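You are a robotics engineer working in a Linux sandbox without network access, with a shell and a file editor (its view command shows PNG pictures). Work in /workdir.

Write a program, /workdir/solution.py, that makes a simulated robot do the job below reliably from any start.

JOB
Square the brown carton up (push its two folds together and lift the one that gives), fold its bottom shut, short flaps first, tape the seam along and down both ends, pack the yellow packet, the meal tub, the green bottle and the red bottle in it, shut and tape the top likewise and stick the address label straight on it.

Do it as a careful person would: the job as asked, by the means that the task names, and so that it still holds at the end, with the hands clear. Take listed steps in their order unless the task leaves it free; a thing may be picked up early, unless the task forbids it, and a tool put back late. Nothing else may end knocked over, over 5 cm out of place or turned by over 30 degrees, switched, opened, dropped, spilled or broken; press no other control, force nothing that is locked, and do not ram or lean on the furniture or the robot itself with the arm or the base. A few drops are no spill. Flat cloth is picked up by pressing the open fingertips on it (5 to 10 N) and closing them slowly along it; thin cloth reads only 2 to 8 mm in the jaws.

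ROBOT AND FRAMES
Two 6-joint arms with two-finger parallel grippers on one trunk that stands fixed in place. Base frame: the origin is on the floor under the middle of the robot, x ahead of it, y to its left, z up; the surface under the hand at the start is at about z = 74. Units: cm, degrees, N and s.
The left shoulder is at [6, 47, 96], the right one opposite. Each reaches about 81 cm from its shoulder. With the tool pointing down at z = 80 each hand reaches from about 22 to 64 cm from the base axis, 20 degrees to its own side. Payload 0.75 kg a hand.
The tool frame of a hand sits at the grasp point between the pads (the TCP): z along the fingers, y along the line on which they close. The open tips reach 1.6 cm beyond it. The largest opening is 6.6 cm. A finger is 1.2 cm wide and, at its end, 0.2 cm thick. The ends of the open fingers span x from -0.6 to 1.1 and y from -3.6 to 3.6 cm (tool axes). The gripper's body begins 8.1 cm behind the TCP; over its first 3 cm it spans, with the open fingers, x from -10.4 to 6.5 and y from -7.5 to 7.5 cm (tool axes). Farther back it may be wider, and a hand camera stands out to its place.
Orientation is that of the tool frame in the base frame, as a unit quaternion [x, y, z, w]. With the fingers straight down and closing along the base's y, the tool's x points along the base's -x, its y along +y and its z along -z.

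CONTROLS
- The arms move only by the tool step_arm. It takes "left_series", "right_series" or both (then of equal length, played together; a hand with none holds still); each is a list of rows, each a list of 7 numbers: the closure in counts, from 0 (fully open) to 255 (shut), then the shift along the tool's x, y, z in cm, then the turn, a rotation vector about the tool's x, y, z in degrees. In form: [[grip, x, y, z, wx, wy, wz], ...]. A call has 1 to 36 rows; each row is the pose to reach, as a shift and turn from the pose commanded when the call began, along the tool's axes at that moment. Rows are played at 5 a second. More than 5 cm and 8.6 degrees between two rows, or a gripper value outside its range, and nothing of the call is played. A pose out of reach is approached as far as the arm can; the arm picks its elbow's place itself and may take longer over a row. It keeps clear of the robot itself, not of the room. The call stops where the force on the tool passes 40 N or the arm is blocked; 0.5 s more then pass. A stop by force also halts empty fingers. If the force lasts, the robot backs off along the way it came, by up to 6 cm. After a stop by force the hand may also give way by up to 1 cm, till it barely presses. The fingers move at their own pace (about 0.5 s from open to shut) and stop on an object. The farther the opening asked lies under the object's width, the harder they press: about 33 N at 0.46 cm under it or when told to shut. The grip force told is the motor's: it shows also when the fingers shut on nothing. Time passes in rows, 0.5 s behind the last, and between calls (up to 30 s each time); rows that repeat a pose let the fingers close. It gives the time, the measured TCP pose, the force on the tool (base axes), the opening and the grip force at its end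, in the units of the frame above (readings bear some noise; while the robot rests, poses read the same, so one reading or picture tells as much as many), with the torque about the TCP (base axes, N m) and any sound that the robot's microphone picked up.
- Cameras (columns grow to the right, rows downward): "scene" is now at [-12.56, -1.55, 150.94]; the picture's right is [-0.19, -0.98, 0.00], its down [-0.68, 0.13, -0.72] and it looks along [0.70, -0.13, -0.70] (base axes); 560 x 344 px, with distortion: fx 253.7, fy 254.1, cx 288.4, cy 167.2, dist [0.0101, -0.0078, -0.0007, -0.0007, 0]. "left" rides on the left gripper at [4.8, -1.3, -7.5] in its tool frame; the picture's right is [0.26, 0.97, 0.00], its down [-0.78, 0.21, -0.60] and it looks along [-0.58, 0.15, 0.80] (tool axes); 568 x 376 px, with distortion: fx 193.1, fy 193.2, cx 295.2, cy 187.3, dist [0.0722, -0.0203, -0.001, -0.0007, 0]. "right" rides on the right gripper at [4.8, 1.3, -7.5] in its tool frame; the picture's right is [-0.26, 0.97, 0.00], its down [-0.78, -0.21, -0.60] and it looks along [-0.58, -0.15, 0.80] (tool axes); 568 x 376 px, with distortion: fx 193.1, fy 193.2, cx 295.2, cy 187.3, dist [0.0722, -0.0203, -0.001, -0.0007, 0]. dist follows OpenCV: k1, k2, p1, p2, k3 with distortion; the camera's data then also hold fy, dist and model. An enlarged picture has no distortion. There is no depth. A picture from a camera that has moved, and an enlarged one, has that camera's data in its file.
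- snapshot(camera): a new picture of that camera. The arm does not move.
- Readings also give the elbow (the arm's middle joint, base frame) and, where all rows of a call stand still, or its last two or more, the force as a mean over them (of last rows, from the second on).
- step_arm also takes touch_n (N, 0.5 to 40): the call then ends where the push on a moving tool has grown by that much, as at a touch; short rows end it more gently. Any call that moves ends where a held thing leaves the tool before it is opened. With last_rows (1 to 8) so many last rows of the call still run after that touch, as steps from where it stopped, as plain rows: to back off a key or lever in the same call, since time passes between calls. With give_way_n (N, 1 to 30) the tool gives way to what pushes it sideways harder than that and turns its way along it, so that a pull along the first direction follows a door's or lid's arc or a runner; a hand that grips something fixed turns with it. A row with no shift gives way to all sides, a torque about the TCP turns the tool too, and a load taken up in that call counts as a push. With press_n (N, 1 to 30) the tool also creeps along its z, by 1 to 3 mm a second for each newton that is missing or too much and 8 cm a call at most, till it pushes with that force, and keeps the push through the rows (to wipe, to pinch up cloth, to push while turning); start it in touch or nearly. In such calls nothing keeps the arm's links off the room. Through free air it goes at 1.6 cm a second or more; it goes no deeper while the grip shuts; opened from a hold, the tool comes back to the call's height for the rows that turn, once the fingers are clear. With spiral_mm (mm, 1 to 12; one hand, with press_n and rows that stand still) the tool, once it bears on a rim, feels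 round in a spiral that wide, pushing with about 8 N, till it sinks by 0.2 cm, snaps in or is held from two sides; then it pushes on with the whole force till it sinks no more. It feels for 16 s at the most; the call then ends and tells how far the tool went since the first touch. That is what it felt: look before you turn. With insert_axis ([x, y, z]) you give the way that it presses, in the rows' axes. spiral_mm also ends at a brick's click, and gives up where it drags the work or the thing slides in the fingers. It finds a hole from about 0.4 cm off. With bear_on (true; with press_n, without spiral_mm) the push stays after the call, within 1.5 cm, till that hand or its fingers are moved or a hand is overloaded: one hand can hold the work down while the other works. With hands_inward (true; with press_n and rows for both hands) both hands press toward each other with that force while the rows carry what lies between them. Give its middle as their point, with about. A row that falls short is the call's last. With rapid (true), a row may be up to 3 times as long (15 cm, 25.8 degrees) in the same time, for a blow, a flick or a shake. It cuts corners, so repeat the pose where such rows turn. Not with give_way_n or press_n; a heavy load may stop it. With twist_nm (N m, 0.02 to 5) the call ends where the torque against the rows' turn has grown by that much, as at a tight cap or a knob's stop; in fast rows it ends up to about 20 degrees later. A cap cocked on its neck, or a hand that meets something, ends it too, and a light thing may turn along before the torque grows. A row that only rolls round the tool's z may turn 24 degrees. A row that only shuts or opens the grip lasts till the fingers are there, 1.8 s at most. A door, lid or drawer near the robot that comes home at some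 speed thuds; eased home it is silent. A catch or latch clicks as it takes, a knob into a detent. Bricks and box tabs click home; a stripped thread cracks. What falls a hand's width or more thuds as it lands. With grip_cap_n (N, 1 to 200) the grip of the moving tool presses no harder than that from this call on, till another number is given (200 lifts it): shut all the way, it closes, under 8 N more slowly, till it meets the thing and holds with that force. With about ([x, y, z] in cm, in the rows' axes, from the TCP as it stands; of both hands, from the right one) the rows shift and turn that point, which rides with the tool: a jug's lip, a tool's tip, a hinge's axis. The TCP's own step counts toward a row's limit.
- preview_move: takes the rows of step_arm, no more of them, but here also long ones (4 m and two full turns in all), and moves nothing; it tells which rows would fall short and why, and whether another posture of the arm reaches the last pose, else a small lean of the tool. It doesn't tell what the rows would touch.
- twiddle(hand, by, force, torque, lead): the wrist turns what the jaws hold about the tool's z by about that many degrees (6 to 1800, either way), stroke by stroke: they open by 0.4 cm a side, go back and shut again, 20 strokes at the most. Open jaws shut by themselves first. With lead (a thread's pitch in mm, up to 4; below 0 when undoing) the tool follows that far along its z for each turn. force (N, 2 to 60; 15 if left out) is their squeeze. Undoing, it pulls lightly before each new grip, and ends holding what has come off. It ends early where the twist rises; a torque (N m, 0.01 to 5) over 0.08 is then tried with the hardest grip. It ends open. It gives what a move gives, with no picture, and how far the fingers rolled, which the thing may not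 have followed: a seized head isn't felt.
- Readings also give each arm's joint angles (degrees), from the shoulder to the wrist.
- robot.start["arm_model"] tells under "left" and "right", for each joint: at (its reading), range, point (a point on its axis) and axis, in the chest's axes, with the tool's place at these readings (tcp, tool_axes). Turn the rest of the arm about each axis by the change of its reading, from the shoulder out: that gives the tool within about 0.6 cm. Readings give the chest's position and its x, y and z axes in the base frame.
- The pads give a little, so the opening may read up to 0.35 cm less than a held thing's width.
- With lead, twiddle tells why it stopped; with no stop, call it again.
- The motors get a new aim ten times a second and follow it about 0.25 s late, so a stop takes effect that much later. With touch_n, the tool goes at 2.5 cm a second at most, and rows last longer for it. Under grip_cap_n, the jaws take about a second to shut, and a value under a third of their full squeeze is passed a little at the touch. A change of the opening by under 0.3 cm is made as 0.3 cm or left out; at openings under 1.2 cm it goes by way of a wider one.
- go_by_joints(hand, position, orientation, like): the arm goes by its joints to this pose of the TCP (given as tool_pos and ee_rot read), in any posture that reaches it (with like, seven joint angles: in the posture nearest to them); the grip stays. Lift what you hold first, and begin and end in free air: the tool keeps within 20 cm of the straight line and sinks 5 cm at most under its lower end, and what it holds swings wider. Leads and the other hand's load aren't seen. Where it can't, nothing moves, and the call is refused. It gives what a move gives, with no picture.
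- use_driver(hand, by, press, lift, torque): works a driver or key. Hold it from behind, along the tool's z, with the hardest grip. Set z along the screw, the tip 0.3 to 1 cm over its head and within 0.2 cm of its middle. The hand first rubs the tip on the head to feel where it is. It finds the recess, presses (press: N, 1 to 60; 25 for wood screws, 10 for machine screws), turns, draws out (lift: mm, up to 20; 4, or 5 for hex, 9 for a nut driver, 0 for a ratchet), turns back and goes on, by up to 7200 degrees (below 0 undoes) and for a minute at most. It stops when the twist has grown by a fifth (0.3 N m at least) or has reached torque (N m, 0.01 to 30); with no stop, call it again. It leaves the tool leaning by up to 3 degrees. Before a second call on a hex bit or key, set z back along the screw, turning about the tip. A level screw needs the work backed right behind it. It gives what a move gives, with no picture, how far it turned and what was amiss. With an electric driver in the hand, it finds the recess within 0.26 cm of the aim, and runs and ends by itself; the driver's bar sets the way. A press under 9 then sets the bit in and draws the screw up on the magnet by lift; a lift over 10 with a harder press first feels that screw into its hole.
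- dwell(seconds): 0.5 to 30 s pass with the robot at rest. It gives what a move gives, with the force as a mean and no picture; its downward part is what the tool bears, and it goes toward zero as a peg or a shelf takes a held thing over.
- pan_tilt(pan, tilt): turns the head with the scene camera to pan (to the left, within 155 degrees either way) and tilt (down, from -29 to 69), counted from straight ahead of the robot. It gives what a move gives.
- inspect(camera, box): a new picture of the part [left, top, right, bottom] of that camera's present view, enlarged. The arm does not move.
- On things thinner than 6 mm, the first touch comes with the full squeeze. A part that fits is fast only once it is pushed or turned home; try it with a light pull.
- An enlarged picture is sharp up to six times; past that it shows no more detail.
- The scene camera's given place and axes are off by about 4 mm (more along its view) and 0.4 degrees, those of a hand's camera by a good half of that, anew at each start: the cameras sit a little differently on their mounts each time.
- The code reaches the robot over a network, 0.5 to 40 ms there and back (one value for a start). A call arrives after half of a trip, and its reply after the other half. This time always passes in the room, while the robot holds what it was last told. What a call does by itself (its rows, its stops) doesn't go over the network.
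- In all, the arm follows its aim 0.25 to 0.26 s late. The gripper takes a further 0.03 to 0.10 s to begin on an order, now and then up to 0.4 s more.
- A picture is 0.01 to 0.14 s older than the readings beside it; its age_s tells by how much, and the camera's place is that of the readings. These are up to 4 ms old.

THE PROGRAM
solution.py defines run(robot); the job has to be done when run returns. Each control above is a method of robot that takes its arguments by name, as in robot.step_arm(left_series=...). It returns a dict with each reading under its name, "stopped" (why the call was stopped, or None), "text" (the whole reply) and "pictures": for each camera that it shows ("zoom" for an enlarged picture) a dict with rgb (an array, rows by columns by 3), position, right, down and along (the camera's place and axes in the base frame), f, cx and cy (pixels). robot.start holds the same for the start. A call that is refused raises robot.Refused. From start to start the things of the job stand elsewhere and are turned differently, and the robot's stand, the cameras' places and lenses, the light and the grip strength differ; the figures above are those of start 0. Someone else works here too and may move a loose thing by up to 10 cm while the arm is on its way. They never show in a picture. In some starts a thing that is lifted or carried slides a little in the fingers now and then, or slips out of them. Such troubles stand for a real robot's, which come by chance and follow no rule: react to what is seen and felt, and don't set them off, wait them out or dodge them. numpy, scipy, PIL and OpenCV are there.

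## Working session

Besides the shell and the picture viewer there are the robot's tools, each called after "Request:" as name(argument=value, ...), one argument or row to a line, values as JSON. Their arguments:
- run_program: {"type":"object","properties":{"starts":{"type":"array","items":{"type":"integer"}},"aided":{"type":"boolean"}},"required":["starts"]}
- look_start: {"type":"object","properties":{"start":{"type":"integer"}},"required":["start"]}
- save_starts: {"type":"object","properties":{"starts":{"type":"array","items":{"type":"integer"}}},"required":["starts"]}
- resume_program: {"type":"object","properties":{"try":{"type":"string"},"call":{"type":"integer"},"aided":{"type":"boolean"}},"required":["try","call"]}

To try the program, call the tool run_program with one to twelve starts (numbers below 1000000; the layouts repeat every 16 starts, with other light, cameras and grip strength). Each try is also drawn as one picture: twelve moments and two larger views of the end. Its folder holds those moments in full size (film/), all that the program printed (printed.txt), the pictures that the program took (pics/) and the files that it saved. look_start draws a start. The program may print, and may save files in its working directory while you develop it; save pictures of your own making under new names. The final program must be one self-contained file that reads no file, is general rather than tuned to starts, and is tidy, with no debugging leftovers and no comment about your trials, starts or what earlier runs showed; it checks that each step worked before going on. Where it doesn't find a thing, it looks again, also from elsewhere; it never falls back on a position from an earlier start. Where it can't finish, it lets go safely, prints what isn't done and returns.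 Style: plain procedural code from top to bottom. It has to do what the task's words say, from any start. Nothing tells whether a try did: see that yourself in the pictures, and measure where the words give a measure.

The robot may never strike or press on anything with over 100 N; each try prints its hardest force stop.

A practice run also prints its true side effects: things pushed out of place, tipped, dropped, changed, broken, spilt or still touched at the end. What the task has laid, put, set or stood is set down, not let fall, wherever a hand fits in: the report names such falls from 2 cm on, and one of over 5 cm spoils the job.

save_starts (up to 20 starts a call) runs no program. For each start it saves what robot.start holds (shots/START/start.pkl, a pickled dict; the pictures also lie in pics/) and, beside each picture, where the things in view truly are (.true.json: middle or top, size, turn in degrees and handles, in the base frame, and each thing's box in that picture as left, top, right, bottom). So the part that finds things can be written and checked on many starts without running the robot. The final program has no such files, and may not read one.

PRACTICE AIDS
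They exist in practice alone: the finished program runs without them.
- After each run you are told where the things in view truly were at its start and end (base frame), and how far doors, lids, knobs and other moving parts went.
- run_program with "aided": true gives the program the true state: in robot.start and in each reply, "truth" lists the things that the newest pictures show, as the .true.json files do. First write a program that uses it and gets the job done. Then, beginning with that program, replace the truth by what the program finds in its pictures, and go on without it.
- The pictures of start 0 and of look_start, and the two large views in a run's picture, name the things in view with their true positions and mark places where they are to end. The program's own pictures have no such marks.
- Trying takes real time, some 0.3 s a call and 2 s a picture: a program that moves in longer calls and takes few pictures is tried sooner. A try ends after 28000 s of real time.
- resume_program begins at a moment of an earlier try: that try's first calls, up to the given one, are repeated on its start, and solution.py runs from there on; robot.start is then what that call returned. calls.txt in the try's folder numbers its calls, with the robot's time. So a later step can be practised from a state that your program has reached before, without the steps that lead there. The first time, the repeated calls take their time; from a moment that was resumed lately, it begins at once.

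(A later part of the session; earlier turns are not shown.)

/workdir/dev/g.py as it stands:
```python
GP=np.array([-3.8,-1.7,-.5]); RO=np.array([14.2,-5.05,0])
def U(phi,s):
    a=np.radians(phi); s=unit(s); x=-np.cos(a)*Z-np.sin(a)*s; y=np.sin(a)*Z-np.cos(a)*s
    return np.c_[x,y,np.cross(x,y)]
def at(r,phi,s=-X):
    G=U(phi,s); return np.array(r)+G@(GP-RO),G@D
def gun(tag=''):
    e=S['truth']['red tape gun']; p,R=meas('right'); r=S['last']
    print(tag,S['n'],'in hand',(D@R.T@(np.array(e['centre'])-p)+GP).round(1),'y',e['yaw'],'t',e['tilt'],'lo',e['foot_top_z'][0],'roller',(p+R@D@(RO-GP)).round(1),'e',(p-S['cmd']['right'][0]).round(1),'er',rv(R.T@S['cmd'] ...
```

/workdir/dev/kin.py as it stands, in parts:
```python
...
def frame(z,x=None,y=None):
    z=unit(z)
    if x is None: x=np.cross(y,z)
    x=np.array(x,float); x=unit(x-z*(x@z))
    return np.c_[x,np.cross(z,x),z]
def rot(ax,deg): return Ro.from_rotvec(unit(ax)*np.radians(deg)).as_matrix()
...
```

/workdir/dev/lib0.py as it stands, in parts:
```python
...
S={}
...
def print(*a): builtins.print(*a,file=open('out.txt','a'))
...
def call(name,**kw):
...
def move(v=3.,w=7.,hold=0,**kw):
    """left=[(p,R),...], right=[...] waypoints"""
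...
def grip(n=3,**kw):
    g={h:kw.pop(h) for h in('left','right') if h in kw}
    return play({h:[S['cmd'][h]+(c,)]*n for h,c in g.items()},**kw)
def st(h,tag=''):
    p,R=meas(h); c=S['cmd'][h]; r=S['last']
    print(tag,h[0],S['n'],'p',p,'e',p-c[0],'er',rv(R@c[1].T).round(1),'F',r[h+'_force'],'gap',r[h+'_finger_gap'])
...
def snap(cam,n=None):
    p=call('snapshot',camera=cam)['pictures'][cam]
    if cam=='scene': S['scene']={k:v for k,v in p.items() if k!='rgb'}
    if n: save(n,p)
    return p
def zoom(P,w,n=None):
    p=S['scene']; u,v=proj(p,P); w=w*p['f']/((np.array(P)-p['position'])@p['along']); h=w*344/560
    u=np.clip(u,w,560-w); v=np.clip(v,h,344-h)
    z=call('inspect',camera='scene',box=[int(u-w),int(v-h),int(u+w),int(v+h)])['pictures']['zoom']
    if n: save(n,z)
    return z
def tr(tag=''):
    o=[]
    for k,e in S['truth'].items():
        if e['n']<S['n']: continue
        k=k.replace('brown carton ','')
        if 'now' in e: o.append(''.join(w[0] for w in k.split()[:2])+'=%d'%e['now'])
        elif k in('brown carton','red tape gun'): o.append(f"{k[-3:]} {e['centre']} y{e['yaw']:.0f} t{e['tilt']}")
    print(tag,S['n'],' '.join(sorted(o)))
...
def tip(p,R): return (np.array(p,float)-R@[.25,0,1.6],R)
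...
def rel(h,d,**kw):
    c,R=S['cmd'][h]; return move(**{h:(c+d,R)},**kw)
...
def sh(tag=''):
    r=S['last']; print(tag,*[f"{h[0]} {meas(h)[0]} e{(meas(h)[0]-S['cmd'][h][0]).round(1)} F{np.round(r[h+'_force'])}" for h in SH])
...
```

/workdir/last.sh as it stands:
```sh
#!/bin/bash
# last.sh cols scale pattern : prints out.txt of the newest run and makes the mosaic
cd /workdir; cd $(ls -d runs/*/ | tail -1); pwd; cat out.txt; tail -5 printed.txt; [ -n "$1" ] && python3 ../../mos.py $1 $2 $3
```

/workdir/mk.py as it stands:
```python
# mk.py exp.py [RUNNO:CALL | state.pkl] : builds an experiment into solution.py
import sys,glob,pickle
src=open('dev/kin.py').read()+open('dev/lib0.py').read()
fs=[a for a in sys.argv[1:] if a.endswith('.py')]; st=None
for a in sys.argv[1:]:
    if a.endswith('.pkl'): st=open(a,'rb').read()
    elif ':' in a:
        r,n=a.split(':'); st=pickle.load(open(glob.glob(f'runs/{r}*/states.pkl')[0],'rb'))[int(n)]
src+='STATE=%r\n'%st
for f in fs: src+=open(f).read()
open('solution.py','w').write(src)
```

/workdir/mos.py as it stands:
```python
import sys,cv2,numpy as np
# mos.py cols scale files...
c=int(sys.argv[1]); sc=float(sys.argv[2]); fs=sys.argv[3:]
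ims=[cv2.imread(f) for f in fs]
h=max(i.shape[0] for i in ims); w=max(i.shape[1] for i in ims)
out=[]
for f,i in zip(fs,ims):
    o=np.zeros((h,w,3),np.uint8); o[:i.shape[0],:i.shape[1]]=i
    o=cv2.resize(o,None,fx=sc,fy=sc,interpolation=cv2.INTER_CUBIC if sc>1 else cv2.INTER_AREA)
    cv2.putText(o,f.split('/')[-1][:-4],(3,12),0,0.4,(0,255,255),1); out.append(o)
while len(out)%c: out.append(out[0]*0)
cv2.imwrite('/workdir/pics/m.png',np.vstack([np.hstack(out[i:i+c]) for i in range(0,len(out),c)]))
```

View /workdir/pics/m.png

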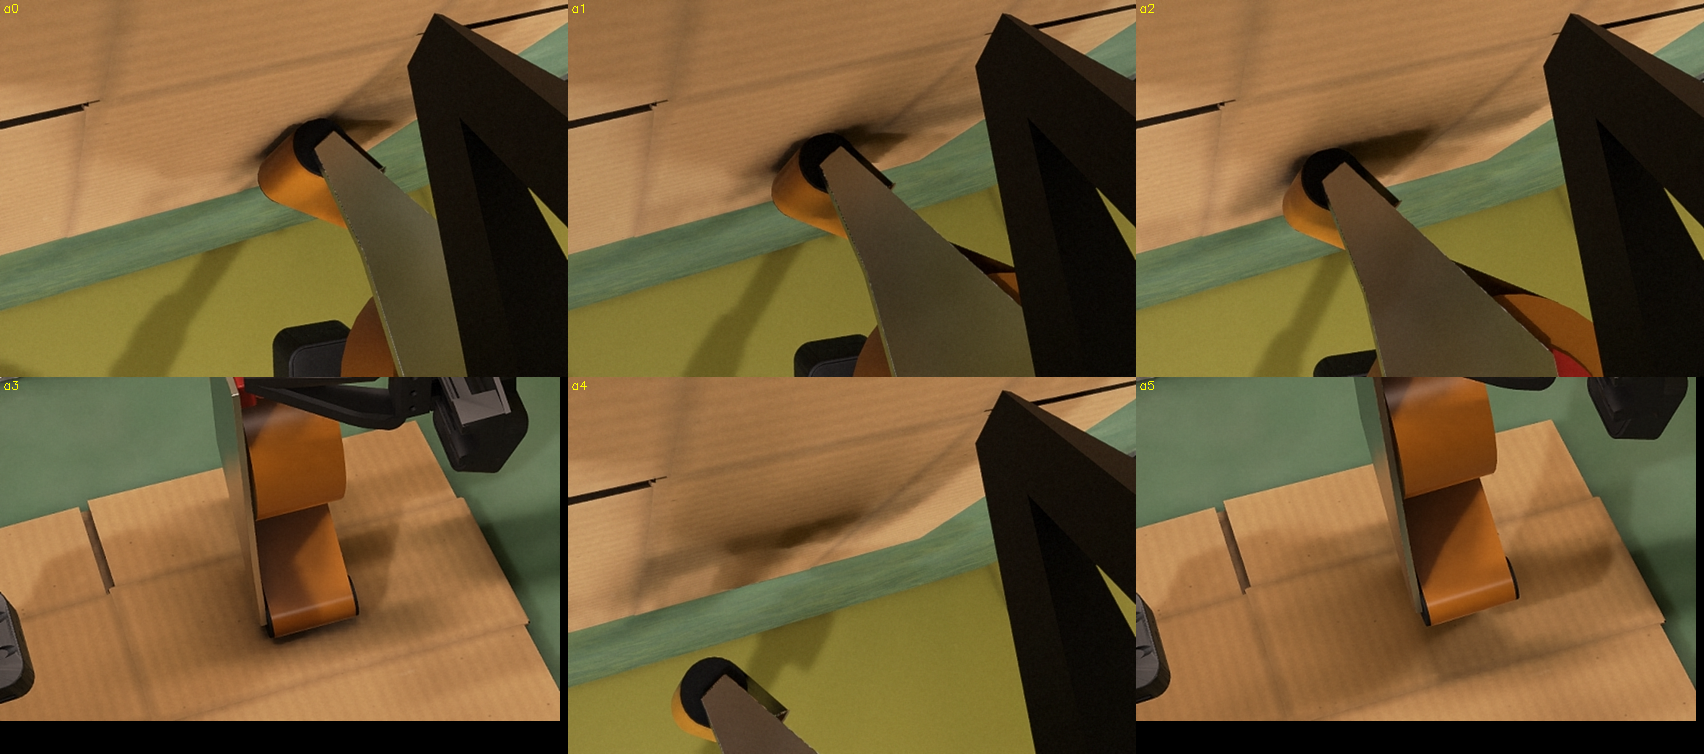

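```bash
cd /workdir; cat > dev/e15.py <<'E'
def main():
    move(right=at([60,-36,86],45))
    move(right=at([53,-.5,87],12)); move(right=at([53,-.5,80],12)); gun('over')
    rel('right',[0,0,-6],v=.3,touch_n=8); rel('right',[0,0,-1.5],v=.3,hold=5); gun('press'); tr()
    rel('right',[-8,0,0],v=.7); gun(); tr(); zoom([48,0,78],16,'a0')
    rel('right',[-1,0,7],v=.7); gun('lift'); tr(); zoom([48,0,78],16,'a1')
    move(right=at([50,-.5,85],-42)); rel('right',[0,0,-10],v=.3,touch_n=8); rel('right',[0,0,-1.5],v=.3,hold=5); gun('press'); tr()
    rel('right',[-5,0,0],v=.7); gun(); tr(); zoom([48,0,78],16,'a2')
    rel('right',[-1,0,9],v=.7); gun('lift'); tr(); zoom([48,0,78],16,'a3')
    print(list(S['truth'])[-4:])
E
python3 mk.py dev/g.py dev/e15.py 024:13
```

```text
(no output)
```

Request:
resume_program(
  try="024_start6",
  call=13,
  aided=true,
)

```text
start 6: the program ran to its end; ended at 41 s after 16 calls; force stops 1, the hardest at 40 N; side effects: order gun is still touched; picture: runs/028_start6/film.png
truly, at the start (base frame, cm): brown carton middle [50.0, -4.0, 74.2], turned -90.0 degrees; yellow packet middle [54.6, 31.7, 75.7], turned -180.0 degrees; brown carton inside top [45.3, -4.0, 81.8], turned -90.0 degrees; meal tub middle [49.8, 24.4, 76.2], turned 177.0 degrees; green bottle middle [33.6, 21.8, 78.2], turned -9.0 degrees; red bottle middle [49.0, 13.8, 78.2], turned 50.0 degrees; address label middle [61.0, 17.0, 81.5], turned -90.0 degrees; brown carton left bottom flap middle [41.3, -0.5, 74.8], turned to 0.0 degrees (shut 90.0, open 0.0); brown carton front bottom flap middle [40.9, -4.0, 74.2], turned to 0.0 degrees (shut 90.0, open 0.0); brown carton back bottom flap middle [40.9, -19.0, 75.1], turned to 0.0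 degrees (shut 90.0, open 0.0); brown carton left wall middle [50.0, -0.5, 74.8], turned to 2.0 degrees (shut 90.0, open 0.0); label feeder middle [63.6, 17.0, 77.7], turned -90.0 degrees; brown carton back wall middle [50.0, -19.0, 75.1], turned to 178.0 degrees (shut 90.0, open 0.0); brown carton left top flap middle [58.7, -0.5, 74.8], turned to 0.0 degrees (shut 90.0, open 0.0)
truly, at the end (base frame, cm): brown carton middle [50.0, -4.0, 74.2], turned -90.0 degrees; yellow packet middle [54.6, 31.7, 75.7], turned -180.0 degrees; brown carton inside top [45.3, -4.0, 81.8], turned -90.0 degrees; meal tub middle [49.8, 24.4, 76.2], turned 177.0 degrees; green bottle middle [33.6, 21.8, 78.2], turned -9.0 degrees; red bottle middle [49.0, 13.8, 78.2], turned 50.0 degrees; address label middle [61.0, 17.0, 81.5], turned -90.0 degrees; red tape gun middle [56.4, -1.8, 91.8], turned -174.0 degrees; brown carton left top flap middle [58.7, -0.5, 74.8], turned to 0.0 degrees (shut 90.0, open 0.0); brown carton front top flap middle [59.1, -4.0, 74.2], turned to 0.0 degrees (shut 90.0, open 0.0); brown carton left wall middle [50.0, -0.5, 74.8], turned to 2.0 degrees (shut 90.0, open 0.0); label feeder middle [63.6, 17.0, 77.7], turned -90.0 degrees; brown carton left bottom flap middle [41.3, -0.5, 74.8], turned to 0.4 degrees (shut 90.0, open 0.0); brown carton front bottom flap middle [40.9, -4.0, 74.2], turned to 0.0 degrees (shut 90.0, open 0.0); brown carton back top flap middle [59.1, -19.0, 75.1], turned to 0.0 degrees (shut 90.0, open 0.0); brown carton back wall middle [50.0, -19.0, 75.1], turned to 178.0 degrees (shut 90.0, open 0.0)
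truly, parts that move: brown carton left bottom flap turns from 90 (shut) to 0 (open) degrees: 0 at the start, 0 to 0.4 on the way, 0.4 at the end; brown carton front bottom flap turns from 90 (shut) to 0 (open) degrees: 0 at the start, 0 to 0.1 on the way, 0 at the end; brown carton back bottom flap turns from 90 (shut) to 0 (open) degrees: 0 at the start, 0 to 0 on the way, 0 at the end; brown carton left wall turns from 90 (shut) to 0 (open) degrees: 2 at the start, 2 to 2 on the way, 2 at the end; brown carton back wall turns from 90 (shut) to 0 (open) degrees: 178 at the start, 178 to 178 on the way, 178 at the end; brown carton left top flap turns from 90 (shut) to 0 (open) degrees: 0 at the start, 0 to 0 on the way, 0 at the end; brown carton back top flap turns from 90 (shut) to 0 (open) degrees: 0 at the start, 0 to 0 on the way, 0 at the end; brown carton front top flap turns from 90 (shut) to 0 (open) degrees: 0 at the start, 0 to 0 on the way, 0 at the end
```

```bash
cd /workdir; ./last.sh 4 .8 'a?.png'
```

```text
/workdir/runs/028_start6
over 16 in hand [ 0.3 -0.2  0.1] y -14.0 t 88 lo 76.4 roller [52.4 -1.2 78.2] e [-0.2 -0.1 -1.8] er [-0.  2. -1.] F [ 1.  0. -1.] T [-0.09, 0.14, -0.13] gap 2.19 
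STOP 17 row 11 (right hand): touch
press 18 in hand [ 0.3 -0.2  0.1] y -13.0 t 88 lo 74.7 roller [52.5 -0.5 76.4] e [-0.1  0.   1.5] er [ 0.  0. -1.] F [-7. -4.  7.] T [-0.13, 0.34, -0.04] gap 2.19 
 18 bb=0 bt=0 bw=178 fb=0 gun [54.7, -0.6, 91.0] y-13 t88 lb=0 lt=0 lw=2
 19 in hand [ 0.3 -0.4  0.2] y -13.0 t 88 lo 74.7 roller [45.6 -0.7 76.5] e [ 0.7 -0.3  1.5] er [ 1. -0. -0.] F [8. 5. 5.] T [-0.01, -0.03, -0.01] gap 2.19 
 19 bb=0 bt=0 bw=178 fb=0 gun [47.4, -1.0, 91.0] y-13 t88 lb=0 lt=0 lw=2
lift 21 in hand [ 0.3 -0.3  0.2] y -30.0 t 85 lo 78.7 roller [43.6 -1.5 80.5] e [ 0.3 -0.2 -1.5] er [-0.  2. -2.] F [ 8.  5. -9.] T [0.2, 0.07, 0.07] gap 2.19 
 21 bb=0 bw=178 fb=0 ft=0 gun [45.9, -1.1, 95.0] y-30 t85 lb=0 lt=0 lw=2 ton [50.0, -4.0, 74.2] y-90 t0
REACH right -29 23
REACH right -33 24
REACH right -34 25
press 25 in hand [0.1 0.1 0.1] y -176.0 t 87 lo 73.7 roller [47.3 -1.1 80.9] e [-4.8 -0.2  9.7] er [ 1.  1. 10.] F [ 6.  3. -4.] T [-0.08, -0.07, 0.13] gap 2.19 
 25 bt=0 bw=178 fb=0 ft=0 gun [59.1, -0.9, 90.1] y-176 t87 lb=0 lt=0 lw=2 ton [50.0, -4.0, 74.2] y-90 t0
REACH right -32 26
STOP 26 row 5 (right hand): the force on the tool passed its limit at 40 N (the readings are from after the stop)
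 26 in hand [0.2 0.1 0. ] y -175.0 t 85 lo 68.5 roller [44.7 -2.  76.3] e [0. 0. 0.] er [0. 0. 0.] F [-13.  -7.   0.] T [0.15, -0.12, 0.06] gap 2.19 
 26 bt=0 bw=178 fb=0 ft=0 gun [56.9, -1.4, 84.7] y-175 t85 lb=0 lt=0 lw=2 ton [50.0, -4.0, 74.2] y-90 t0
lift 28 in hand [ 0.2  0.  -0. ] y -174.0 t 84 lo 75.6 roller [44.  -2.4 83.5] e [ 0.6 -0.4 -2. ] er [ 1.  0. -1.] F [16.  8. -9.] T [0.18, -0.12, 0.1] gap 2.19 
 28 bt=0 bw=178 fb=0 ft=0 gun [56.4, -1.8, 91.8] y-174 t84 lb=0 lt=0 lw=2 ton [50.0, -4.0, 74.2] y-90 t0
['red tape gun', 'brown carton back top flap', 'brown carton front top flap', 'carton leaflet']
real 40
```

View /workdir/pics/m.png

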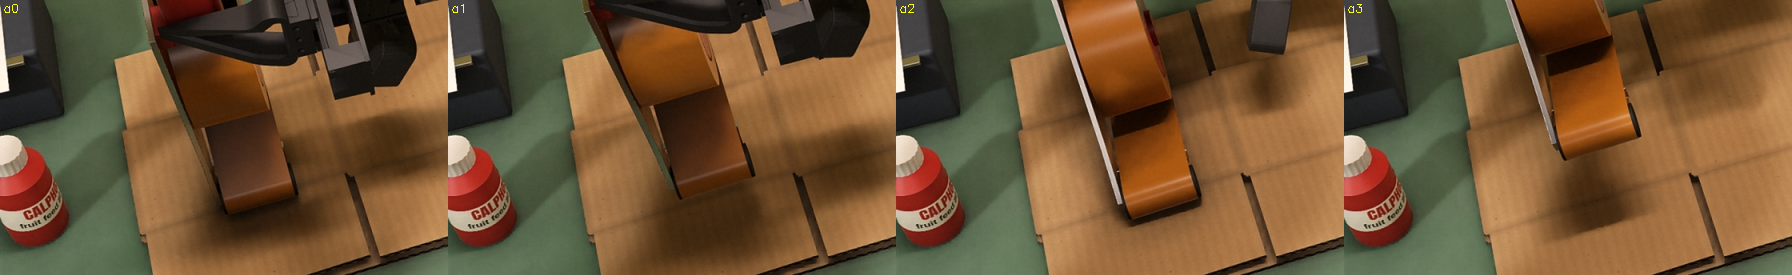

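```bash
cd /workdir
cat > dev/e16.py <<'E'
def main():
    RL=frame([.1,-.5,-1],x=[-1,0,0]); RR=frame([.1,.5,-1],x=[-1,0,0]); c=S['c']
    def fa(t,s,r=6): a=np.radians(t); return tip(c+[0,s*(11-r*np.sin(a)+.4*np.cos(a)),r*np.cos(a)+.4*np.sin(a)],RL if s>0 else RR)
    for t in (-15,-5,3,10,17,25,35,45,55,65):
        move(left=fa(t,1),right=fa(t,-1),hold=1,v=.5); tr(t); sh()
        if t==25: zoom([35,0,96],7,'a0'); zoom([50,-2,96],7,'a1'); snap('left','a2')
E
python3 mk.py dev/e16.py 022:62
```

```text
(no output)
```

Request:
resume_program(
  try="022_start6",
  call=62,
  aided=true,
)

```text
start 6: the program ran to its end; ended at 128 s after 13 calls; force stops 0; side effects: order left bottom is still touched; order right bottom is still touched; picture: runs/029_start6/film.png
truly, at the start (base frame, cm): brown carton middle [50.0, -4.0, 74.2], turned -90.0 degrees; yellow packet middle [54.6, 31.7, 75.7], turned -180.0 degrees; brown carton inside top [45.3, -4.0, 81.8], turned -90.0 degrees; meal tub middle [49.8, 24.4, 76.2], turned 177.0 degrees; green bottle middle [33.6, 21.8, 78.2], turned -9.0 degrees; red bottle middle [49.0, 13.8, 78.2], turned 50.0 degrees; address label middle [61.0, 17.0, 81.5], turned -90.0 degrees; brown carton left bottom flap middle [41.3, -0.5, 74.8], turned to 0.0 degrees (shut 90.0, open 0.0); brown carton front bottom flap middle [40.9, -4.0, 74.2], turned to 0.0 degrees (shut 90.0, open 0.0); brown carton back bottom flap middle [40.9, -19.0, 75.1], turned to 0.0 degrees (shut 90.0, open 0.0); brown carton left wall middle [50.0, -0.5, 74.8], turned to 2.0 degrees (shut 90.0, open 0.0); label feeder middle [63.6, 17.0, 77.7], turned -90.0 degrees; brown carton back wall middle [50.0, -19.0, 75.1], turned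 to 178.0 degrees (shut 90.0, open 0.0); brown carton left top flap middle [58.7, -0.5, 74.8], turned to 0.0 degrees (shut 90.0, open 0.0)
truly, at the end (base frame, cm): brown carton middle [35.2, -10.6, 86.9], turned -91.0 degrees; yellow packet middle [54.6, 31.7, 75.7], turned -180.0 degrees; brown carton inside top [42.9, -10.8, 91.6], turned -91.0 degrees; meal tub middle [49.8, 24.4, 76.2], turned 177.0 degrees; green bottle middle [33.6, 21.8, 78.2], turned -9.0 degrees; red bottle middle [49.2, 14.1, 78.2], turned 50.0 degrees; address label middle [61.0, 17.0, 81.5], turned -90.0 degrees; brown carton left bottom flap middle [42.9, -3.4, 93.7], turned to 60.1 degrees (shut 90.0, open 0.0); brown carton right bottom flap middle [42.9, -19.2, 93.8], turned to 59.4 degrees (shut 90.0, open 0.0); brown carton left wall middle [43.2, -0.1, 86.9], turned to 86.0 degrees (shut 90.0, open 0.0); brown carton back bottom flap middle [50.7, -12.0, 96.0], turned to -1.9 degrees (shut 90.0, open 0.0); brown carton right wall middle [42.6, -22.4, 86.9], turned to 86.0 degrees (shut 90.0, open 0.0); brown carton front bottom flap middle [35.1, -10.6, 96.0], turned to -2.0 degrees (shut 90.0, open 0.0); brown carton back wall middle [50.6, -11.9, 86.9], turned to 94.0 degrees (shut 90.0, open 0.0); brown carton left top flap middle [43.2, -0.1, 78.2], turned to 0.0 degrees (shut 90.0, open 0.0); brown carton right top flap middle [42.6, -22.4, 78.2], turned to 0.1 degrees (shut 90.0, open 0.0)
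truly, parts that move: brown carton left bottom flap turns from 90 (shut) to 0 (open) degrees: 0 at the start, 0 to 60.1 on the way, 60.1 at the end; brown carton front bottom flap turns from 90 (shut) to 0 (open) degrees: 0 at the start, -2 to 1.1 on the way, -2 at the end; brown carton back bottom flap turns from 90 (shut) to 0 (open) degrees: 0 at the start, -1.9 to 0 on the way, -1.9 at the end; brown carton left wall turns from 90 (shut) to 0 (open) degrees: 2 at the start, 2 to 86 on the way, 86 at the end; brown carton back wall turns from 90 (shut) to 0 (open) degrees: 178 at the start, 94 to 178 on the way, 94 at the end; brown carton left top flap turns from 90 (shut) to 0 (open) degrees: 0 at the start, 0 to 0 on the way, 0 at the end; brown carton right bottom flap turns from 90 (shut) to 0 (open) degrees: 0.1 at the start, 0.1 to 59.4 on the way, 59.4 at the end; brown carton right wall turns from 90 (shut) to 0 (open) degrees: 82.3 at the start, 82.3 to 86 on the way, 86 at the end
```

```bash
cd /workdir; ./last.sh 3 1 'a?.png'
```

```text
/workdir/runs/029_start6
-15 63 bb=0 bw=97 fb=1 ft=1 lb=0 lt=0 lw=82 rb=0 rw=82 ton [35.0, -9.5, 86.9] y-92 t90
 l [41.85  3.   98.03] e[-0.9  0.  -0.9] F[-8.  9. -3.] r [ 42.38 -24.68  99.04] e[-0.3 -0.3  0.1] F[-6. -3. -1.]
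-5 64 bb=0 bw=97 fb=1 ft=1 lb=0 lt=0 lw=82 rb=0 rw=82 ton [35.0, -9.5, 86.9] y-92 t90
 l [41.89  1.93 98.28] e[-0.8 -0.  -0.9] F[-8. 10. -4.] r [ 42.45 -23.71  99.22] e[-0.3 -0.4  0. ] F[-6. -3. -2.]
3 65 bb=0 bw=97 fb=1 ft=1 lb=1 lt=0 lw=82 rb=1 rw=82 ton [35.1, -9.6, 86.9] y-91 t90
 l [42.05  1.29 98.27] e[-0.7  0.2 -1. ] F[-6.  8. -2.] r [ 42.47 -22.96  99.31] e[-0.2 -0.5  0.1] F[-5. -5. -2.]
10 66 bb=0 bw=96 fb=1 ft=1 lb=4 lt=0 lw=83 rb=6 rw=83 ton [35.1, -9.8, 86.9] y-91 t90
 l [42.25  0.82 98.16] e[-0.5  0.4 -1.1] F[-8. 11.  0.] r [ 42.63 -22.51  99.25] e[-0.1 -0.7  0. ] F[-7. -6.  0.]
17 67 bb=0 bw=95 fb=1 ft=1 lb=8 lt=0 lw=84 rb=11 rw=84 ton [35.1, -10.3, 86.9] y-91 t90
 l [42.43  0.18 98.08] e[-0.3  0.5 -1. ] F[-9. 13. -0.] r [ 42.74 -22.18  99.11] e[ 0.  -1.1  0. ] F[-6. -5.  0.]
25 68 bb=0 bw=94 fb=1 ft=0 lb=13 lt=0 lw=85 rb=18 rw=85 ton [35.2, -10.4, 86.9] y-91 t90
 l [42.9  -0.25 97.9 ] e[ 0.2  0.9 -1. ] F[-9. 15. -0.] r [ 42.92 -21.53  98.9 ] e[ 0.2 -1.3  0. ] F[-5. -8. -0.]
35 72 bb=0 bw=94 fb=1 lb=20 lt=0 lw=85 rb=29 rt=0 rw=85 ton [35.3, -10.4, 86.9] y-91 t90
 l [43.29 -0.82 97.54] e[ 0.6  1.3 -0.8] F[-9. 16. -0.] r [ 43.   -20.62  98.48] e[ 0.3 -1.3  0.1] F[-5. -8.  1.]
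45 73 bb=0 bw=94 fb=0 lb=34 lt=0 lw=85 rb=39 rt=0 rw=85 ton [35.3, -10.4, 86.9] y-91 t90
 l [43.22 -1.81 97.07] e[ 0.5  1.1 -0.7] F[-8. 16.  0.] r [ 43.09 -19.74  97.92] e[ 0.4 -1.3  0.1] F[-5. -8.  1.]
55 74 bb=-1 bw=94 fb=-1 lb=49 lt=0 lw=85 rb=49 rt=0 rw=85 ton [35.3, -10.5, 86.9] y-91 t90
 l [43.12 -2.69 96.34] e[ 0.4  1.  -0.7] F[-9. 17. -0.] r [ 43.18 -18.97  97.17] e[ 0.5 -1.2  0.2] F[-6. -8.  0.]
65 75 bb=-1 bw=94 fb=-2 lb=60 lt=0 lw=86 rb=59 rt=0 rw=86 ton [35.2, -10.6, 86.9] y-91 t90
 l [43.1  -3.23 95.73] e[ 0.4  1.  -0.4] F[-8. 16.  2.] r [ 43.24 -18.24  96.48] e[ 0.5 -1.1  0.3] F[-2. -6.  4.]
real 20
```

View /workdir/pics/m.png

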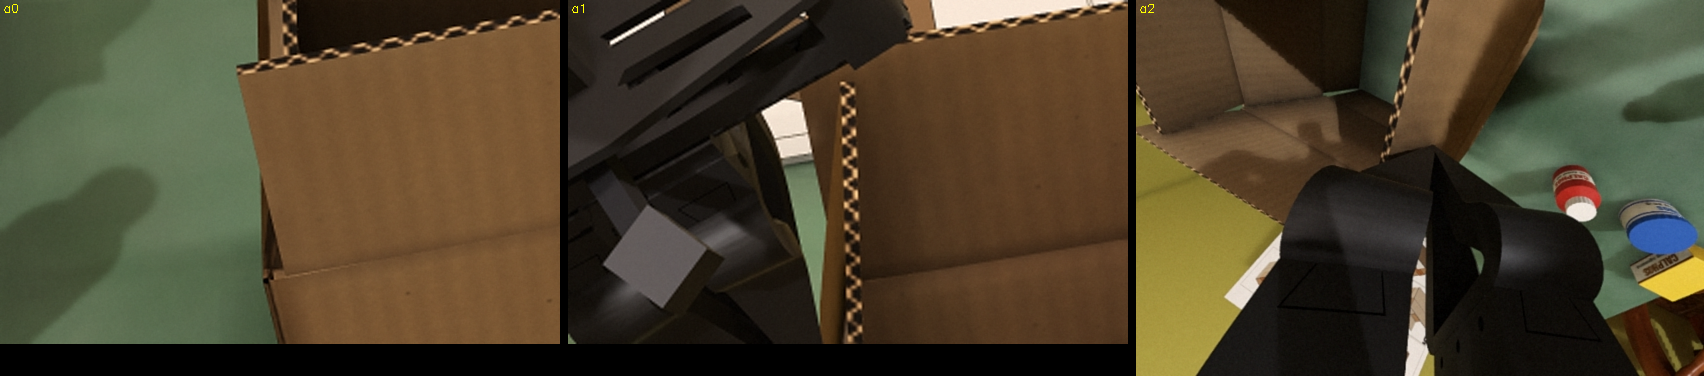

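```bash
cd /workdir; cat > dev/e17.py <<'E'
def box():
    T=S['truth']; a=np.array(T['brown carton']['centre']); b=np.array(T['brown carton back wall']['centre']); c=(a+b)/2; c[2]+=4.9; return c,rot(Z,T['brown carton']['yaw']+90)
def main():
    c,C=box()
    RL=frame([.3,-.7,-1],x=[-1,0,0]); RR=frame([.0,.8,-1],x=[-1,0,0])
    def fa(d,h,o,s): return tip(c+C@[-s*(7.5-d),s*o,.4+h],RL if s>0 else RR)
    def both(d,h,o=0,**k): move(left=fa(d,h,o,1),right=fa(d,h,o,-1),**k)
    both(0,11,13); both(-4,11); both(-4,6,hold=1); tr(); sh(); zoom([45,-10,88],28,'a0')
    for d,h,o in ((-1,6,0),(1,6,0),(2,5.3,0),(3,4,0),(3.7,2.7,1),(4.2,1.4,2),(4.5,.3,3),(4.5,-.4,3)):
        both(d,h,o,v=.5,hold=1); tr(d); sh()
        if d==3: zoom([45,-10,88],28,'a1')
    zoom([45,-10,88],28,'a2')
    both(3,9,5); tr(); zoom([45,-10,88],28,'a3')
E
python3 mk.py dev/e17.py 022:72
```

```text
(no output)
```

Request:
resume_program(
  try="022_start6",
  call=72,
  aided=true,
)

```text
start 6: the program ran to its end; ended at 169 s after 16 calls; force stops 1, the hardest at 40 N; side effects: order front bottom is still touched; picture: runs/030_start6/film.png
truly, at the start (base frame, cm): brown carton middle [50.0, -4.0, 74.2], turned -90.0 degrees; yellow packet middle [54.6, 31.7, 75.7], turned -180.0 degrees; brown carton inside top [45.3, -4.0, 81.8], turned -90.0 degrees; meal tub middle [49.8, 24.4, 76.2], turned 177.0 degrees; green bottle middle [33.6, 21.8, 78.2], turned -9.0 degrees; red bottle middle [49.0, 13.8, 78.2], turned 50.0 degrees; address label middle [61.0, 17.0, 81.5], turned -90.0 degrees; brown carton left bottom flap middle [41.3, -0.5, 74.8], turned to 0.0 degrees (shut 90.0, open 0.0); brown carton front bottom flap middle [40.9, -4.0, 74.2], turned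 to 0.0 degrees (shut 90.0, open 0.0); brown carton back bottom flap middle [40.9, -19.0, 75.1], turned to 0.0 degrees (shut 90.0, open 0.0); brown carton left wall middle [50.0, -0.5, 74.8], turned to 2.0 degrees (shut 90.0, open 0.0); label feeder middle [63.6, 17.0, 77.7], turned -90.0 degrees; brown carton back wall middle [50.0, -19.0, 75.1], turned to 178.0 degrees (shut 90.0, open 0.0); brown carton left top flap middle [58.7, -0.5, 74.8], turned to 0.0 degrees (shut 90.0, open 0.0)
truly, at the end (base frame, cm): brown carton middle [36.4, -7.7, 86.9], turned -125.0 degrees; yellow packet middle [54.6, 31.7, 75.7], turned -180.0 degrees; brown carton inside top [42.6, -12.2, 91.6], turned -125.0 degrees; meal tub middle [49.8, 24.4, 76.2], turned 177.0 degrees; green bottle middle [33.6, 21.8, 78.2], turned -9.0 degrees; red bottle middle [49.2, 14.1, 78.2], turned 50.0 degrees; address label middle [61.0, 17.0, 81.5], turned -90.0 degrees; brown carton front bottom flap middle [36.5, -7.8, 96.0], turned to 1.4 degrees (shut 90.0, open 0.0); brown carton back bottom flap middle [48.6, -17.0, 96.0], turned to 0.3 degrees (shut 90.0, open 0.0); brown carton right bottom flap middle [38.1, -18.7, 93.5], turned to 64.4 degrees (shut 90.0, open 0.0); brown carton left bottom flap middle [46.8, -6.1, 93.0], turned to 71.7 degrees (shut 90.0, open 0.0); brown carton back wall middle [48.6, -17.0, 86.9], turned to 91.9 degrees (shut 90.0, open 0.0); brown carton left wall middle [49.0, -3.2, 86.9], turned to 88.1 degrees (shut 90.0, open 0.0); brown carton right wall middle [36.1, -21.5, 86.9], turned to 88.1 degrees (shut 90.0, open 0.0); brown carton front top flap middle [36.4, -7.7, 77.8], turned to 0.7 degrees (shut 90.0, open 0.0); brown carton back top flap middle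 [48.7, -17.0, 77.8], turned to -0.5 degrees (shut 90.0, open 0.0)
truly, parts that move: brown carton left bottom flap turns from 90 (shut) to 0 (open) degrees: 0 at the start, 0 to 131.2 on the way, 71.7 at the end; brown carton front bottom flap turns from 90 (shut) to 0 (open) degrees: 0 at the start, -1.6 to 5.6 on the way, 1.4 at the end; brown carton back bottom flap turns from 90 (shut) to 0 (open) degrees: 0 at the start, -2.9 to 7.5 on the way, 0.3 at the end; brown carton left wall turns from 90 (shut) to 0 (open) degrees: 2 at the start, 2 to 90.4 on the way, 88.1 at the end; brown carton back wall turns from 90 (shut) to 0 (open) degrees: 178 at the start, 89.6 to 178 on the way, 91.9 at the end; brown carton left top flap turns from 90 (shut) to 0 (open) degrees: 0 at the start, 0 to 0 on the way, 0 at the end; brown carton right bottom flap turns from 90 (shut) to 0 (open) degrees: 0.1 at the start, 0.1 to 124.5 on the way, 64.4 at the end; brown carton right wall turns from 90 (shut) to 0 (open) degrees: 82.3 at the start, 82.3 to 90.4 on the way, 88.1 at the end
```

```bash
cd /workdir; ./last.sh 4 .8 'a?.png'
```

```text
/workdir/runs/030_start6
 75 bb=0 bt=0 bw=92 fb=-1 ft=1 lb=72 lw=87 rb=64 rw=87 ton [33.9, -11.4, 86.9] y-86 t90
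 l [ 29.   -11.3   98.72] e[-1.  -0.2 -0.8] F[ 4. -6.  2.] r [ 53.44 -11.59 100.01] e[ 0.1 -0.1  0.6] F[2. 1. 4.]
-1 77 bb=0 bt=0 bw=92 fb=0 ft=1 lb=72 lw=87 rb=64 rw=87 ton [33.4, -11.3, 86.9] y-87 t90
 l [ 31.48 -11.22  98.41] e[-1.5 -0.3 -1.1] F[-7. 12. -2.] r [ 50.87 -12.1   98.7 ] e[ 0.5 -0.4 -0.7] F[13.  5.  1.]
1 78 bb=7 bt=0 bw=89 fb=5 ft=1 lb=72 lw=90 rb=64 rw=90 ton [33.2, -11.5, 86.9] y-93 t90
 l [ 32.26 -11.49  98.41] e[-2.7 -0.7 -1.1] F[-10.  15.  -2.] r [ 49.45 -12.83  98.83] e[ 1.1 -1.  -0.6] F[14.  4.  0.]
2 79 bb=7 bt=0 bw=89 fb=5 ft=1 lb=72 lw=90 rb=64 rw=90 ton [33.1, -11.8, 86.9] y-94 t90
 l [ 32.18 -11.9   98.34] e[-3.8 -1.2 -0.5] F[-14.  14.   3.] r [ 49.28 -13.47  98.88] e[ 1.9 -1.6  0.1] F[16.  2.  4.]
3 80 bb=7 bt=0 bw=89 fb=5 ft=3 lb=72 lw=90 rb=64 rw=90 ton [33.1, -11.9, 86.9] y-96 t90
 l [ 32.16 -12.36  97.98] e[-4.8 -1.7  0.5] F[-12.  11.   9.] r [ 49.22 -14.09  98.97] e[ 2.9 -2.2  1.5] F[21.  1.  9.]
3.7 82 bb=7 bt=-3 bw=89 fb=5 ft=5 lb=72 lw=90 rb=64 rw=90 ton [32.7, -11.8, 86.9] y-99 t90
 l [ 31.68 -12.43  96.88] e[-5.9 -2.8  0.7] F[-9. -7. 12.] r [ 48.64 -14.53  99.02] e[ 2.9 -1.5  2.9] F[21.  3. 17.]
4.2 83 bb=7 bt=-7 bw=89 fb=5 ft=10 lb=72 lw=90 rb=65 rw=90 ton [32.1, -11.7, 86.8] y-100 t90
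 l [ 31.07 -11.93  95.74] e[-7.  -3.4  0.8] F[-10.  -8.  12.] r [ 48.02 -14.83  98.71] e[ 2.7 -0.8  3.9] F[22.  6. 23.]
4.5 84 bb=7 bt=-9 bw=89 fb=5 ft=12 lb=72 lw=90 rb=65 rw=90 ton [31.8, -11.6, 86.7] y-100 t90
 l [ 30.68 -11.24  94.25] e[-7.6 -3.7  0.4] F[-10. -11.   9.] r [ 47.69 -14.77  98.78] e[2.6 0.3 5. ] F[22. 10. 30.]
STOP 85 row 3 (right hand): the force on the tool passed its limit at 40 N (the readings are from after the stop)
4.5 85 bb=7 bw=89 fb=4 ft=1 lb=72 lt=0 lw=90 rb=65 rw=90 ton [32.1, -11.6, 86.9] y-101 t90
 l [ 30.76 -11.25  94.21] e[0. 0. 0.] F[ 0. -2.  1.] r [ 47.91 -14.91  98.98] e[0. 0. 0.] F[-2. -2.  1.]
 87 bb=0 bt=0 bw=91 fb=1 ft=0 lb=71 lw=88 rb=64 rw=88 ton [36.4, -7.7, 86.9] y-125 t90
real 28
```

View /workdir/pics/m.png

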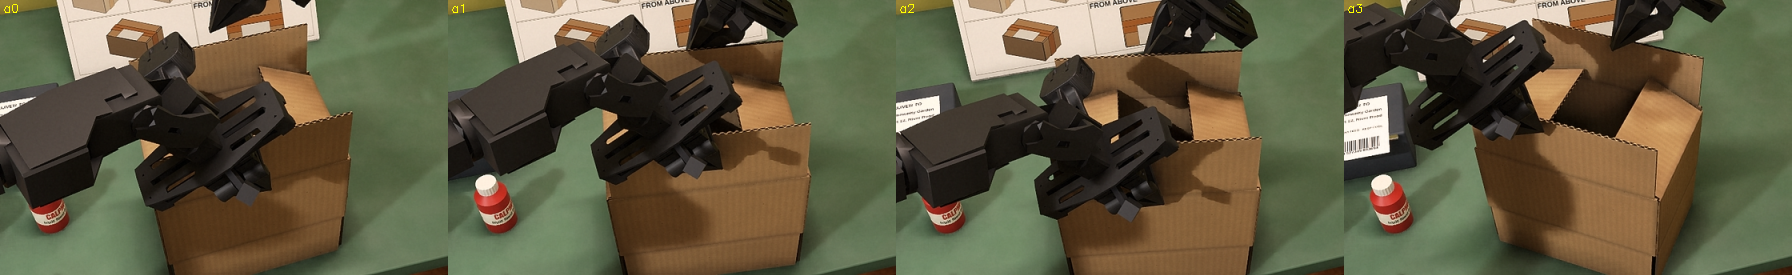

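```bash
cd /workdir
cat > dev/b.py <<'E'
def box():
    T=S['truth']; a=np.array(T['brown carton']['centre']); b=np.array(T['brown carton back wall']['centre']); c=(a+b)/2; c[2]+=4.9; return c,rot(Z,T['brown carton']['yaw']+90)
E
cat > dev/e18.py <<'E'
def main():
    c,C=box()
    RL=frame([.1,-.15,-1],x=[-1,0,0]); RR=frame([.0,.15,-1],x=[-1,0,0])
    def fa(d,h,s): return tip(c+C@[0,s*(11-d),h],RL if s>0 else RR)
    def go(d,h,**k): move(right=fa(d,h,-1),**k)
    rel('left',[0,8,6]); go(4,7)
    for i in range(5):
        go(4,0,v=1); go(3.5,-2,v=.7); go(3,-4,v=.7,hold=1); tr('in'); st('right')
        if i==4: call('dwell',seconds=30); zoom([45,-10,88],28,'a0')
        go(4,5); tr('rel')
    RR=frame([.0,-.2,-1],x=[-1,0,0])
    go(5,0,v=1); go(4,-3,v=.7); go(2,-5,v=.7,hold=1); tr('in'); st('right'); go(0,-5.5,v=.7,hold=1); tr('in'); st('right'); zoom([45,-10,88],28,'a1')
    go(4,-3); go(5,5); tr('rel')
E
python3 mk.py dev/b.py dev/e18.py 022:72
```

```text
(no output)
```

Request:
resume_program(
  try="022_start6",
  call=72,
  aided=true,
)

```text
start 6: the program ran to its end; ended at 220 s after 31 calls; force stops 0; side effects: none; picture: runs/031_start6/film.png
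truly, at the start (base frame, cm): brown carton middle [50.0, -4.0, 74.2], turned -90.0 degrees; yellow packet middle [54.6, 31.7, 75.7], turned -180.0 degrees; brown carton inside top [45.3, -4.0, 81.8], turned -90.0 degrees; meal tub middle [49.8, 24.4, 76.2], turned 177.0 degrees; green bottle middle [33.6, 21.8, 78.2], turned -9.0 degrees; red bottle middle [49.0, 13.8, 78.2], turned 50.0 degrees; address label middle [61.0, 17.0, 81.5], turned -90.0 degrees; brown carton left bottom flap middle [41.3, -0.5, 74.8], turned to 0.0 degrees (shut 90.0, open 0.0); brown carton front bottom flap middle [40.9, -4.0, 74.2], turned to 0.0 degrees (shut 90.0, open 0.0); brown carton back bottom flap middle [40.9, -19.0, 75.1], turned to 0.0 degrees (shut 90.0, open 0.0); brown carton left wall middle [50.0, -0.5, 74.8], turned to 2.0 degrees (shut 90.0, open 0.0); label feeder middle [63.6, 17.0, 77.7], turned -90.0 degrees; brown carton back wall middle [50.0, -19.0, 75.1], turned to 178.0 degrees (shut 90.0, open 0.0); brown carton left top flap middle [58.7, -0.5, 74.8], turned to 0.0 degrees (shut 90.0, open 0.0)
truly, at the end (base frame, cm): brown carton middle [32.4, -18.3, 86.9], turned -90.0 degrees; yellow packet middle [54.6, 31.7, 75.7], turned -180.0 degrees; brown carton inside top [40.1, -18.3, 91.6], turned -90.0 degrees; meal tub middle [49.8, 24.4, 76.2], turned 177.0 degrees; green bottle middle [33.6, 21.8, 78.2], turned -9.0 degrees; red bottle middle [49.2, 14.1, 78.2], turned 50.0 degrees; address label middle [61.0, 17.0, 81.5], turned -90.0 degrees; brown carton back bottom flap middle [47.8, -19.0, 96.0], turned to -0.2 degrees (shut 90.0, open 0.0); brown carton left bottom flap middle [39.9, -11.1, 93.1], turned to 69.7 degrees (shut 90.0, open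 0.0); brown carton front bottom flap middle [32.3, -18.3, 96.0], turned to -1.3 degrees (shut 90.0, open 0.0); brown carton right bottom flap middle [40.3, -26.3, 93.2], turned to 68.6 degrees (shut 90.0, open 0.0); brown carton back wall middle [47.7, -19.0, 86.9], turned to 92.8 degrees (shut 90.0, open 0.0); brown carton left wall middle [40.0, -7.5, 86.9], turned to 87.2 degrees (shut 90.0, open 0.0); brown carton right wall middle [40.1, -29.8, 86.9], turned to 87.2 degrees (shut 90.0, open 0.0); brown carton back top flap middle [47.8, -19.0, 77.8], turned to -0.3 degrees (shut 90.0, open 0.0); brown carton left top flap middle [40.0, -7.5, 78.2], turned to 0.0 degrees (shut 90.0, open 0.0)
truly, parts that move: brown carton left bottom flap turns from 90 (shut) to 0 (open) degrees: 0 at the start, 0 to 72.2 on the way, 69.7 at the end; brown carton front bottom flap turns from 90 (shut) to 0 (open) degrees: 0 at the start, -1.5 to 0 on the way, -1.3 at the end; brown carton back bottom flap turns from 90 (shut) to 0 (open) degrees: 0 at the start, -0.9 to 0 on the way, -0.2 at the end; brown carton left wall turns from 90 (shut) to 0 (open) degrees: 2 at the start, 2 to 87.4 on the way, 87.2 at the end; brown carton back wall turns from 90 (shut) to 0 (open) degrees: 178 at the start, 92.6 to 178 on the way, 92.8 at the end; brown carton left top flap turns from 90 (shut) to 0 (open) degrees: 0 at the start, 0 to 0 on the way, 0 at the end; brown carton right bottom flap turns from 90 (shut) to 0 (open) degrees: 64.6 at the start, 64.6 to 125.5 on the way, 68.6 at the end; brown carton right wall turns from 90 (shut) to 0 (open) degrees: 87.4 at the start, 87.2 to 87.4 on the way, 87.2 at the end
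```

```bash
cd /workdir; ./last.sh 4 .8 'a?.png'
```

```text
/workdir/runs/031_start6
in 77 bb=0 bw=92 fb=-1 ft=1 lb=72 lw=87 rb=125 rt=0 rw=87 ton [33.8, -12.1, 86.9] y-86 t90
 r 77 p [ 42.46 -18.84  90.34] e [0.05 0.63 0.96] er [ 0.9 -1.2  0. ] F [0.2, 1.1, 6.4] gap 0.0
rel 78 bb=0 bw=92 fb=-1 ft=1 lb=72 lw=87 rb=68 rt=0 rw=87 ton [33.6, -13.2, 86.9] y-86 t90
in 81 bb=0 bw=92 fb=-1 ft=1 lb=72 lw=87 rb=120 rt=0 rw=87 ton [33.6, -13.2, 86.9] y-87 t90
 r 81 p [ 42.5  -19.08  90.37] e [0.09 0.39 0.99] er [ 0.6 -1.3  0. ] F [1.0, 1.1, 4.8] gap 0.0
rel 82 bb=0 bw=92 fb=-1 ft=1 lb=72 lw=87 rb=68 rt=0 rw=87 ton [33.3, -14.0, 86.9] y-88 t90
in 85 bb=0 bw=92 fb=-1 ft=1 lb=72 lw=87 rb=117 rt=0 rw=87 ton [33.3, -14.0, 86.9] y-88 t90
 r 85 p [ 42.46 -19.1   90.26] e [0.05 0.37 0.88] er [ 0.6 -1.2  0. ] F [0.0, 1.7, 4.6] gap 0.0
rel 86 bb=0 bw=92 fb=-1 ft=1 lb=71 lw=87 rb=68 rt=0 rw=87 ton [33.1, -14.6, 86.9] y-88 t90
in 89 bb=0 bw=92 fb=-1 ft=1 lb=71 lw=87 rb=105 rt=0 rw=87 ton [32.9, -15.3, 86.9] y-89 t90
 r 89 p [ 42.3  -18.94  90.24] e [-0.11  0.53  0.86] er [ 0.6 -1.   0. ] F [-0.1, 1.4, 4.9] gap 0.0
rel 90 bb=0 bw=92 fb=-1 ft=1 lb=71 lw=87 rb=68 rt=0 rw=87 ton [32.6, -15.7, 86.9] y-90 t90
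in 93 bb=0 bw=92 fb=-1 ft=1 lb=71 lw=87 rb=87 rt=0 rw=87 ton [32.6, -17.1, 86.9] y-91 t90
 r 93 p [ 42.33 -19.03  90.18] e [-0.08  0.44  0.8 ] er [ 0.5 -1.   0.2] F [0.9, 2.0, 3.0] gap 0.0
rel 96 bb=0 bw=92 fb=-1 ft=1 lb=71 lw=87 rb=68 rt=0 rw=87 ton [32.4, -17.4, 86.9] y-91 t90
in 99 bb=0 bw=92 fb=-1 ft=1 lb=71 lw=87 rb=68 rt=0 rw=87 ton [32.4, -17.4, 86.9] y-91 t90
 r 99 p [ 42.41 -19.12  88.7 ] e [-0.07  0.79  0.33] er [ 0.5 -1.   0.3] F [5.2, 6.8, 4.0] gap 0.0
in 100 bb=0 bw=92 fb=-1 ft=1 lb=71 lw=87 rb=68 rt=0 rw=87 ton [32.4, -18.7, 86.9] y-91 t90
 r 100 p [ 42.52 -20.69  88.62] e [-0.1   1.22  0.75] er [ 1.  -1.5  1. ] F [5.2, 8.5, 6.3] gap 0.0
rel 103 bb=0 bw=92 fb=-1 ft=1 lb=69 lt=0 lw=87 rb=68 rw=87 ton [32.4, -18.3, 86.9] y-90 t90
real 95
```

```bash
cd /workdir; cat > dev/e18.py <<'E'
def main():
    c,C=box()
    RR=C@frame([.0,.0,-1],x=[-1,0,0])
    def go(d,h,**k): move(right=tip(c+C@[0,-(11-d),h],RR),**k)
    rel('left',[0,8,6]); grip(right=0); go(1.7,7)
    go(1.7,-4.5,v=.7,hold=1); tr('in'); st('right')
    for g in (60,120,170,210,240):
        grip(right=g,n=6); tr(g); st('right'); print(S['last']['right_gripper_force'])
    zoom([45,-15,88],20,'a0')
    grip(right=0); go(0,5); tr('rel'); call('dwell',seconds=10); tr('later'); zoom([45,-15,88],20,'a1')
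E
python3 mk.py dev/b.py dev/e18.py 022:72
```

```text
(no output)
```

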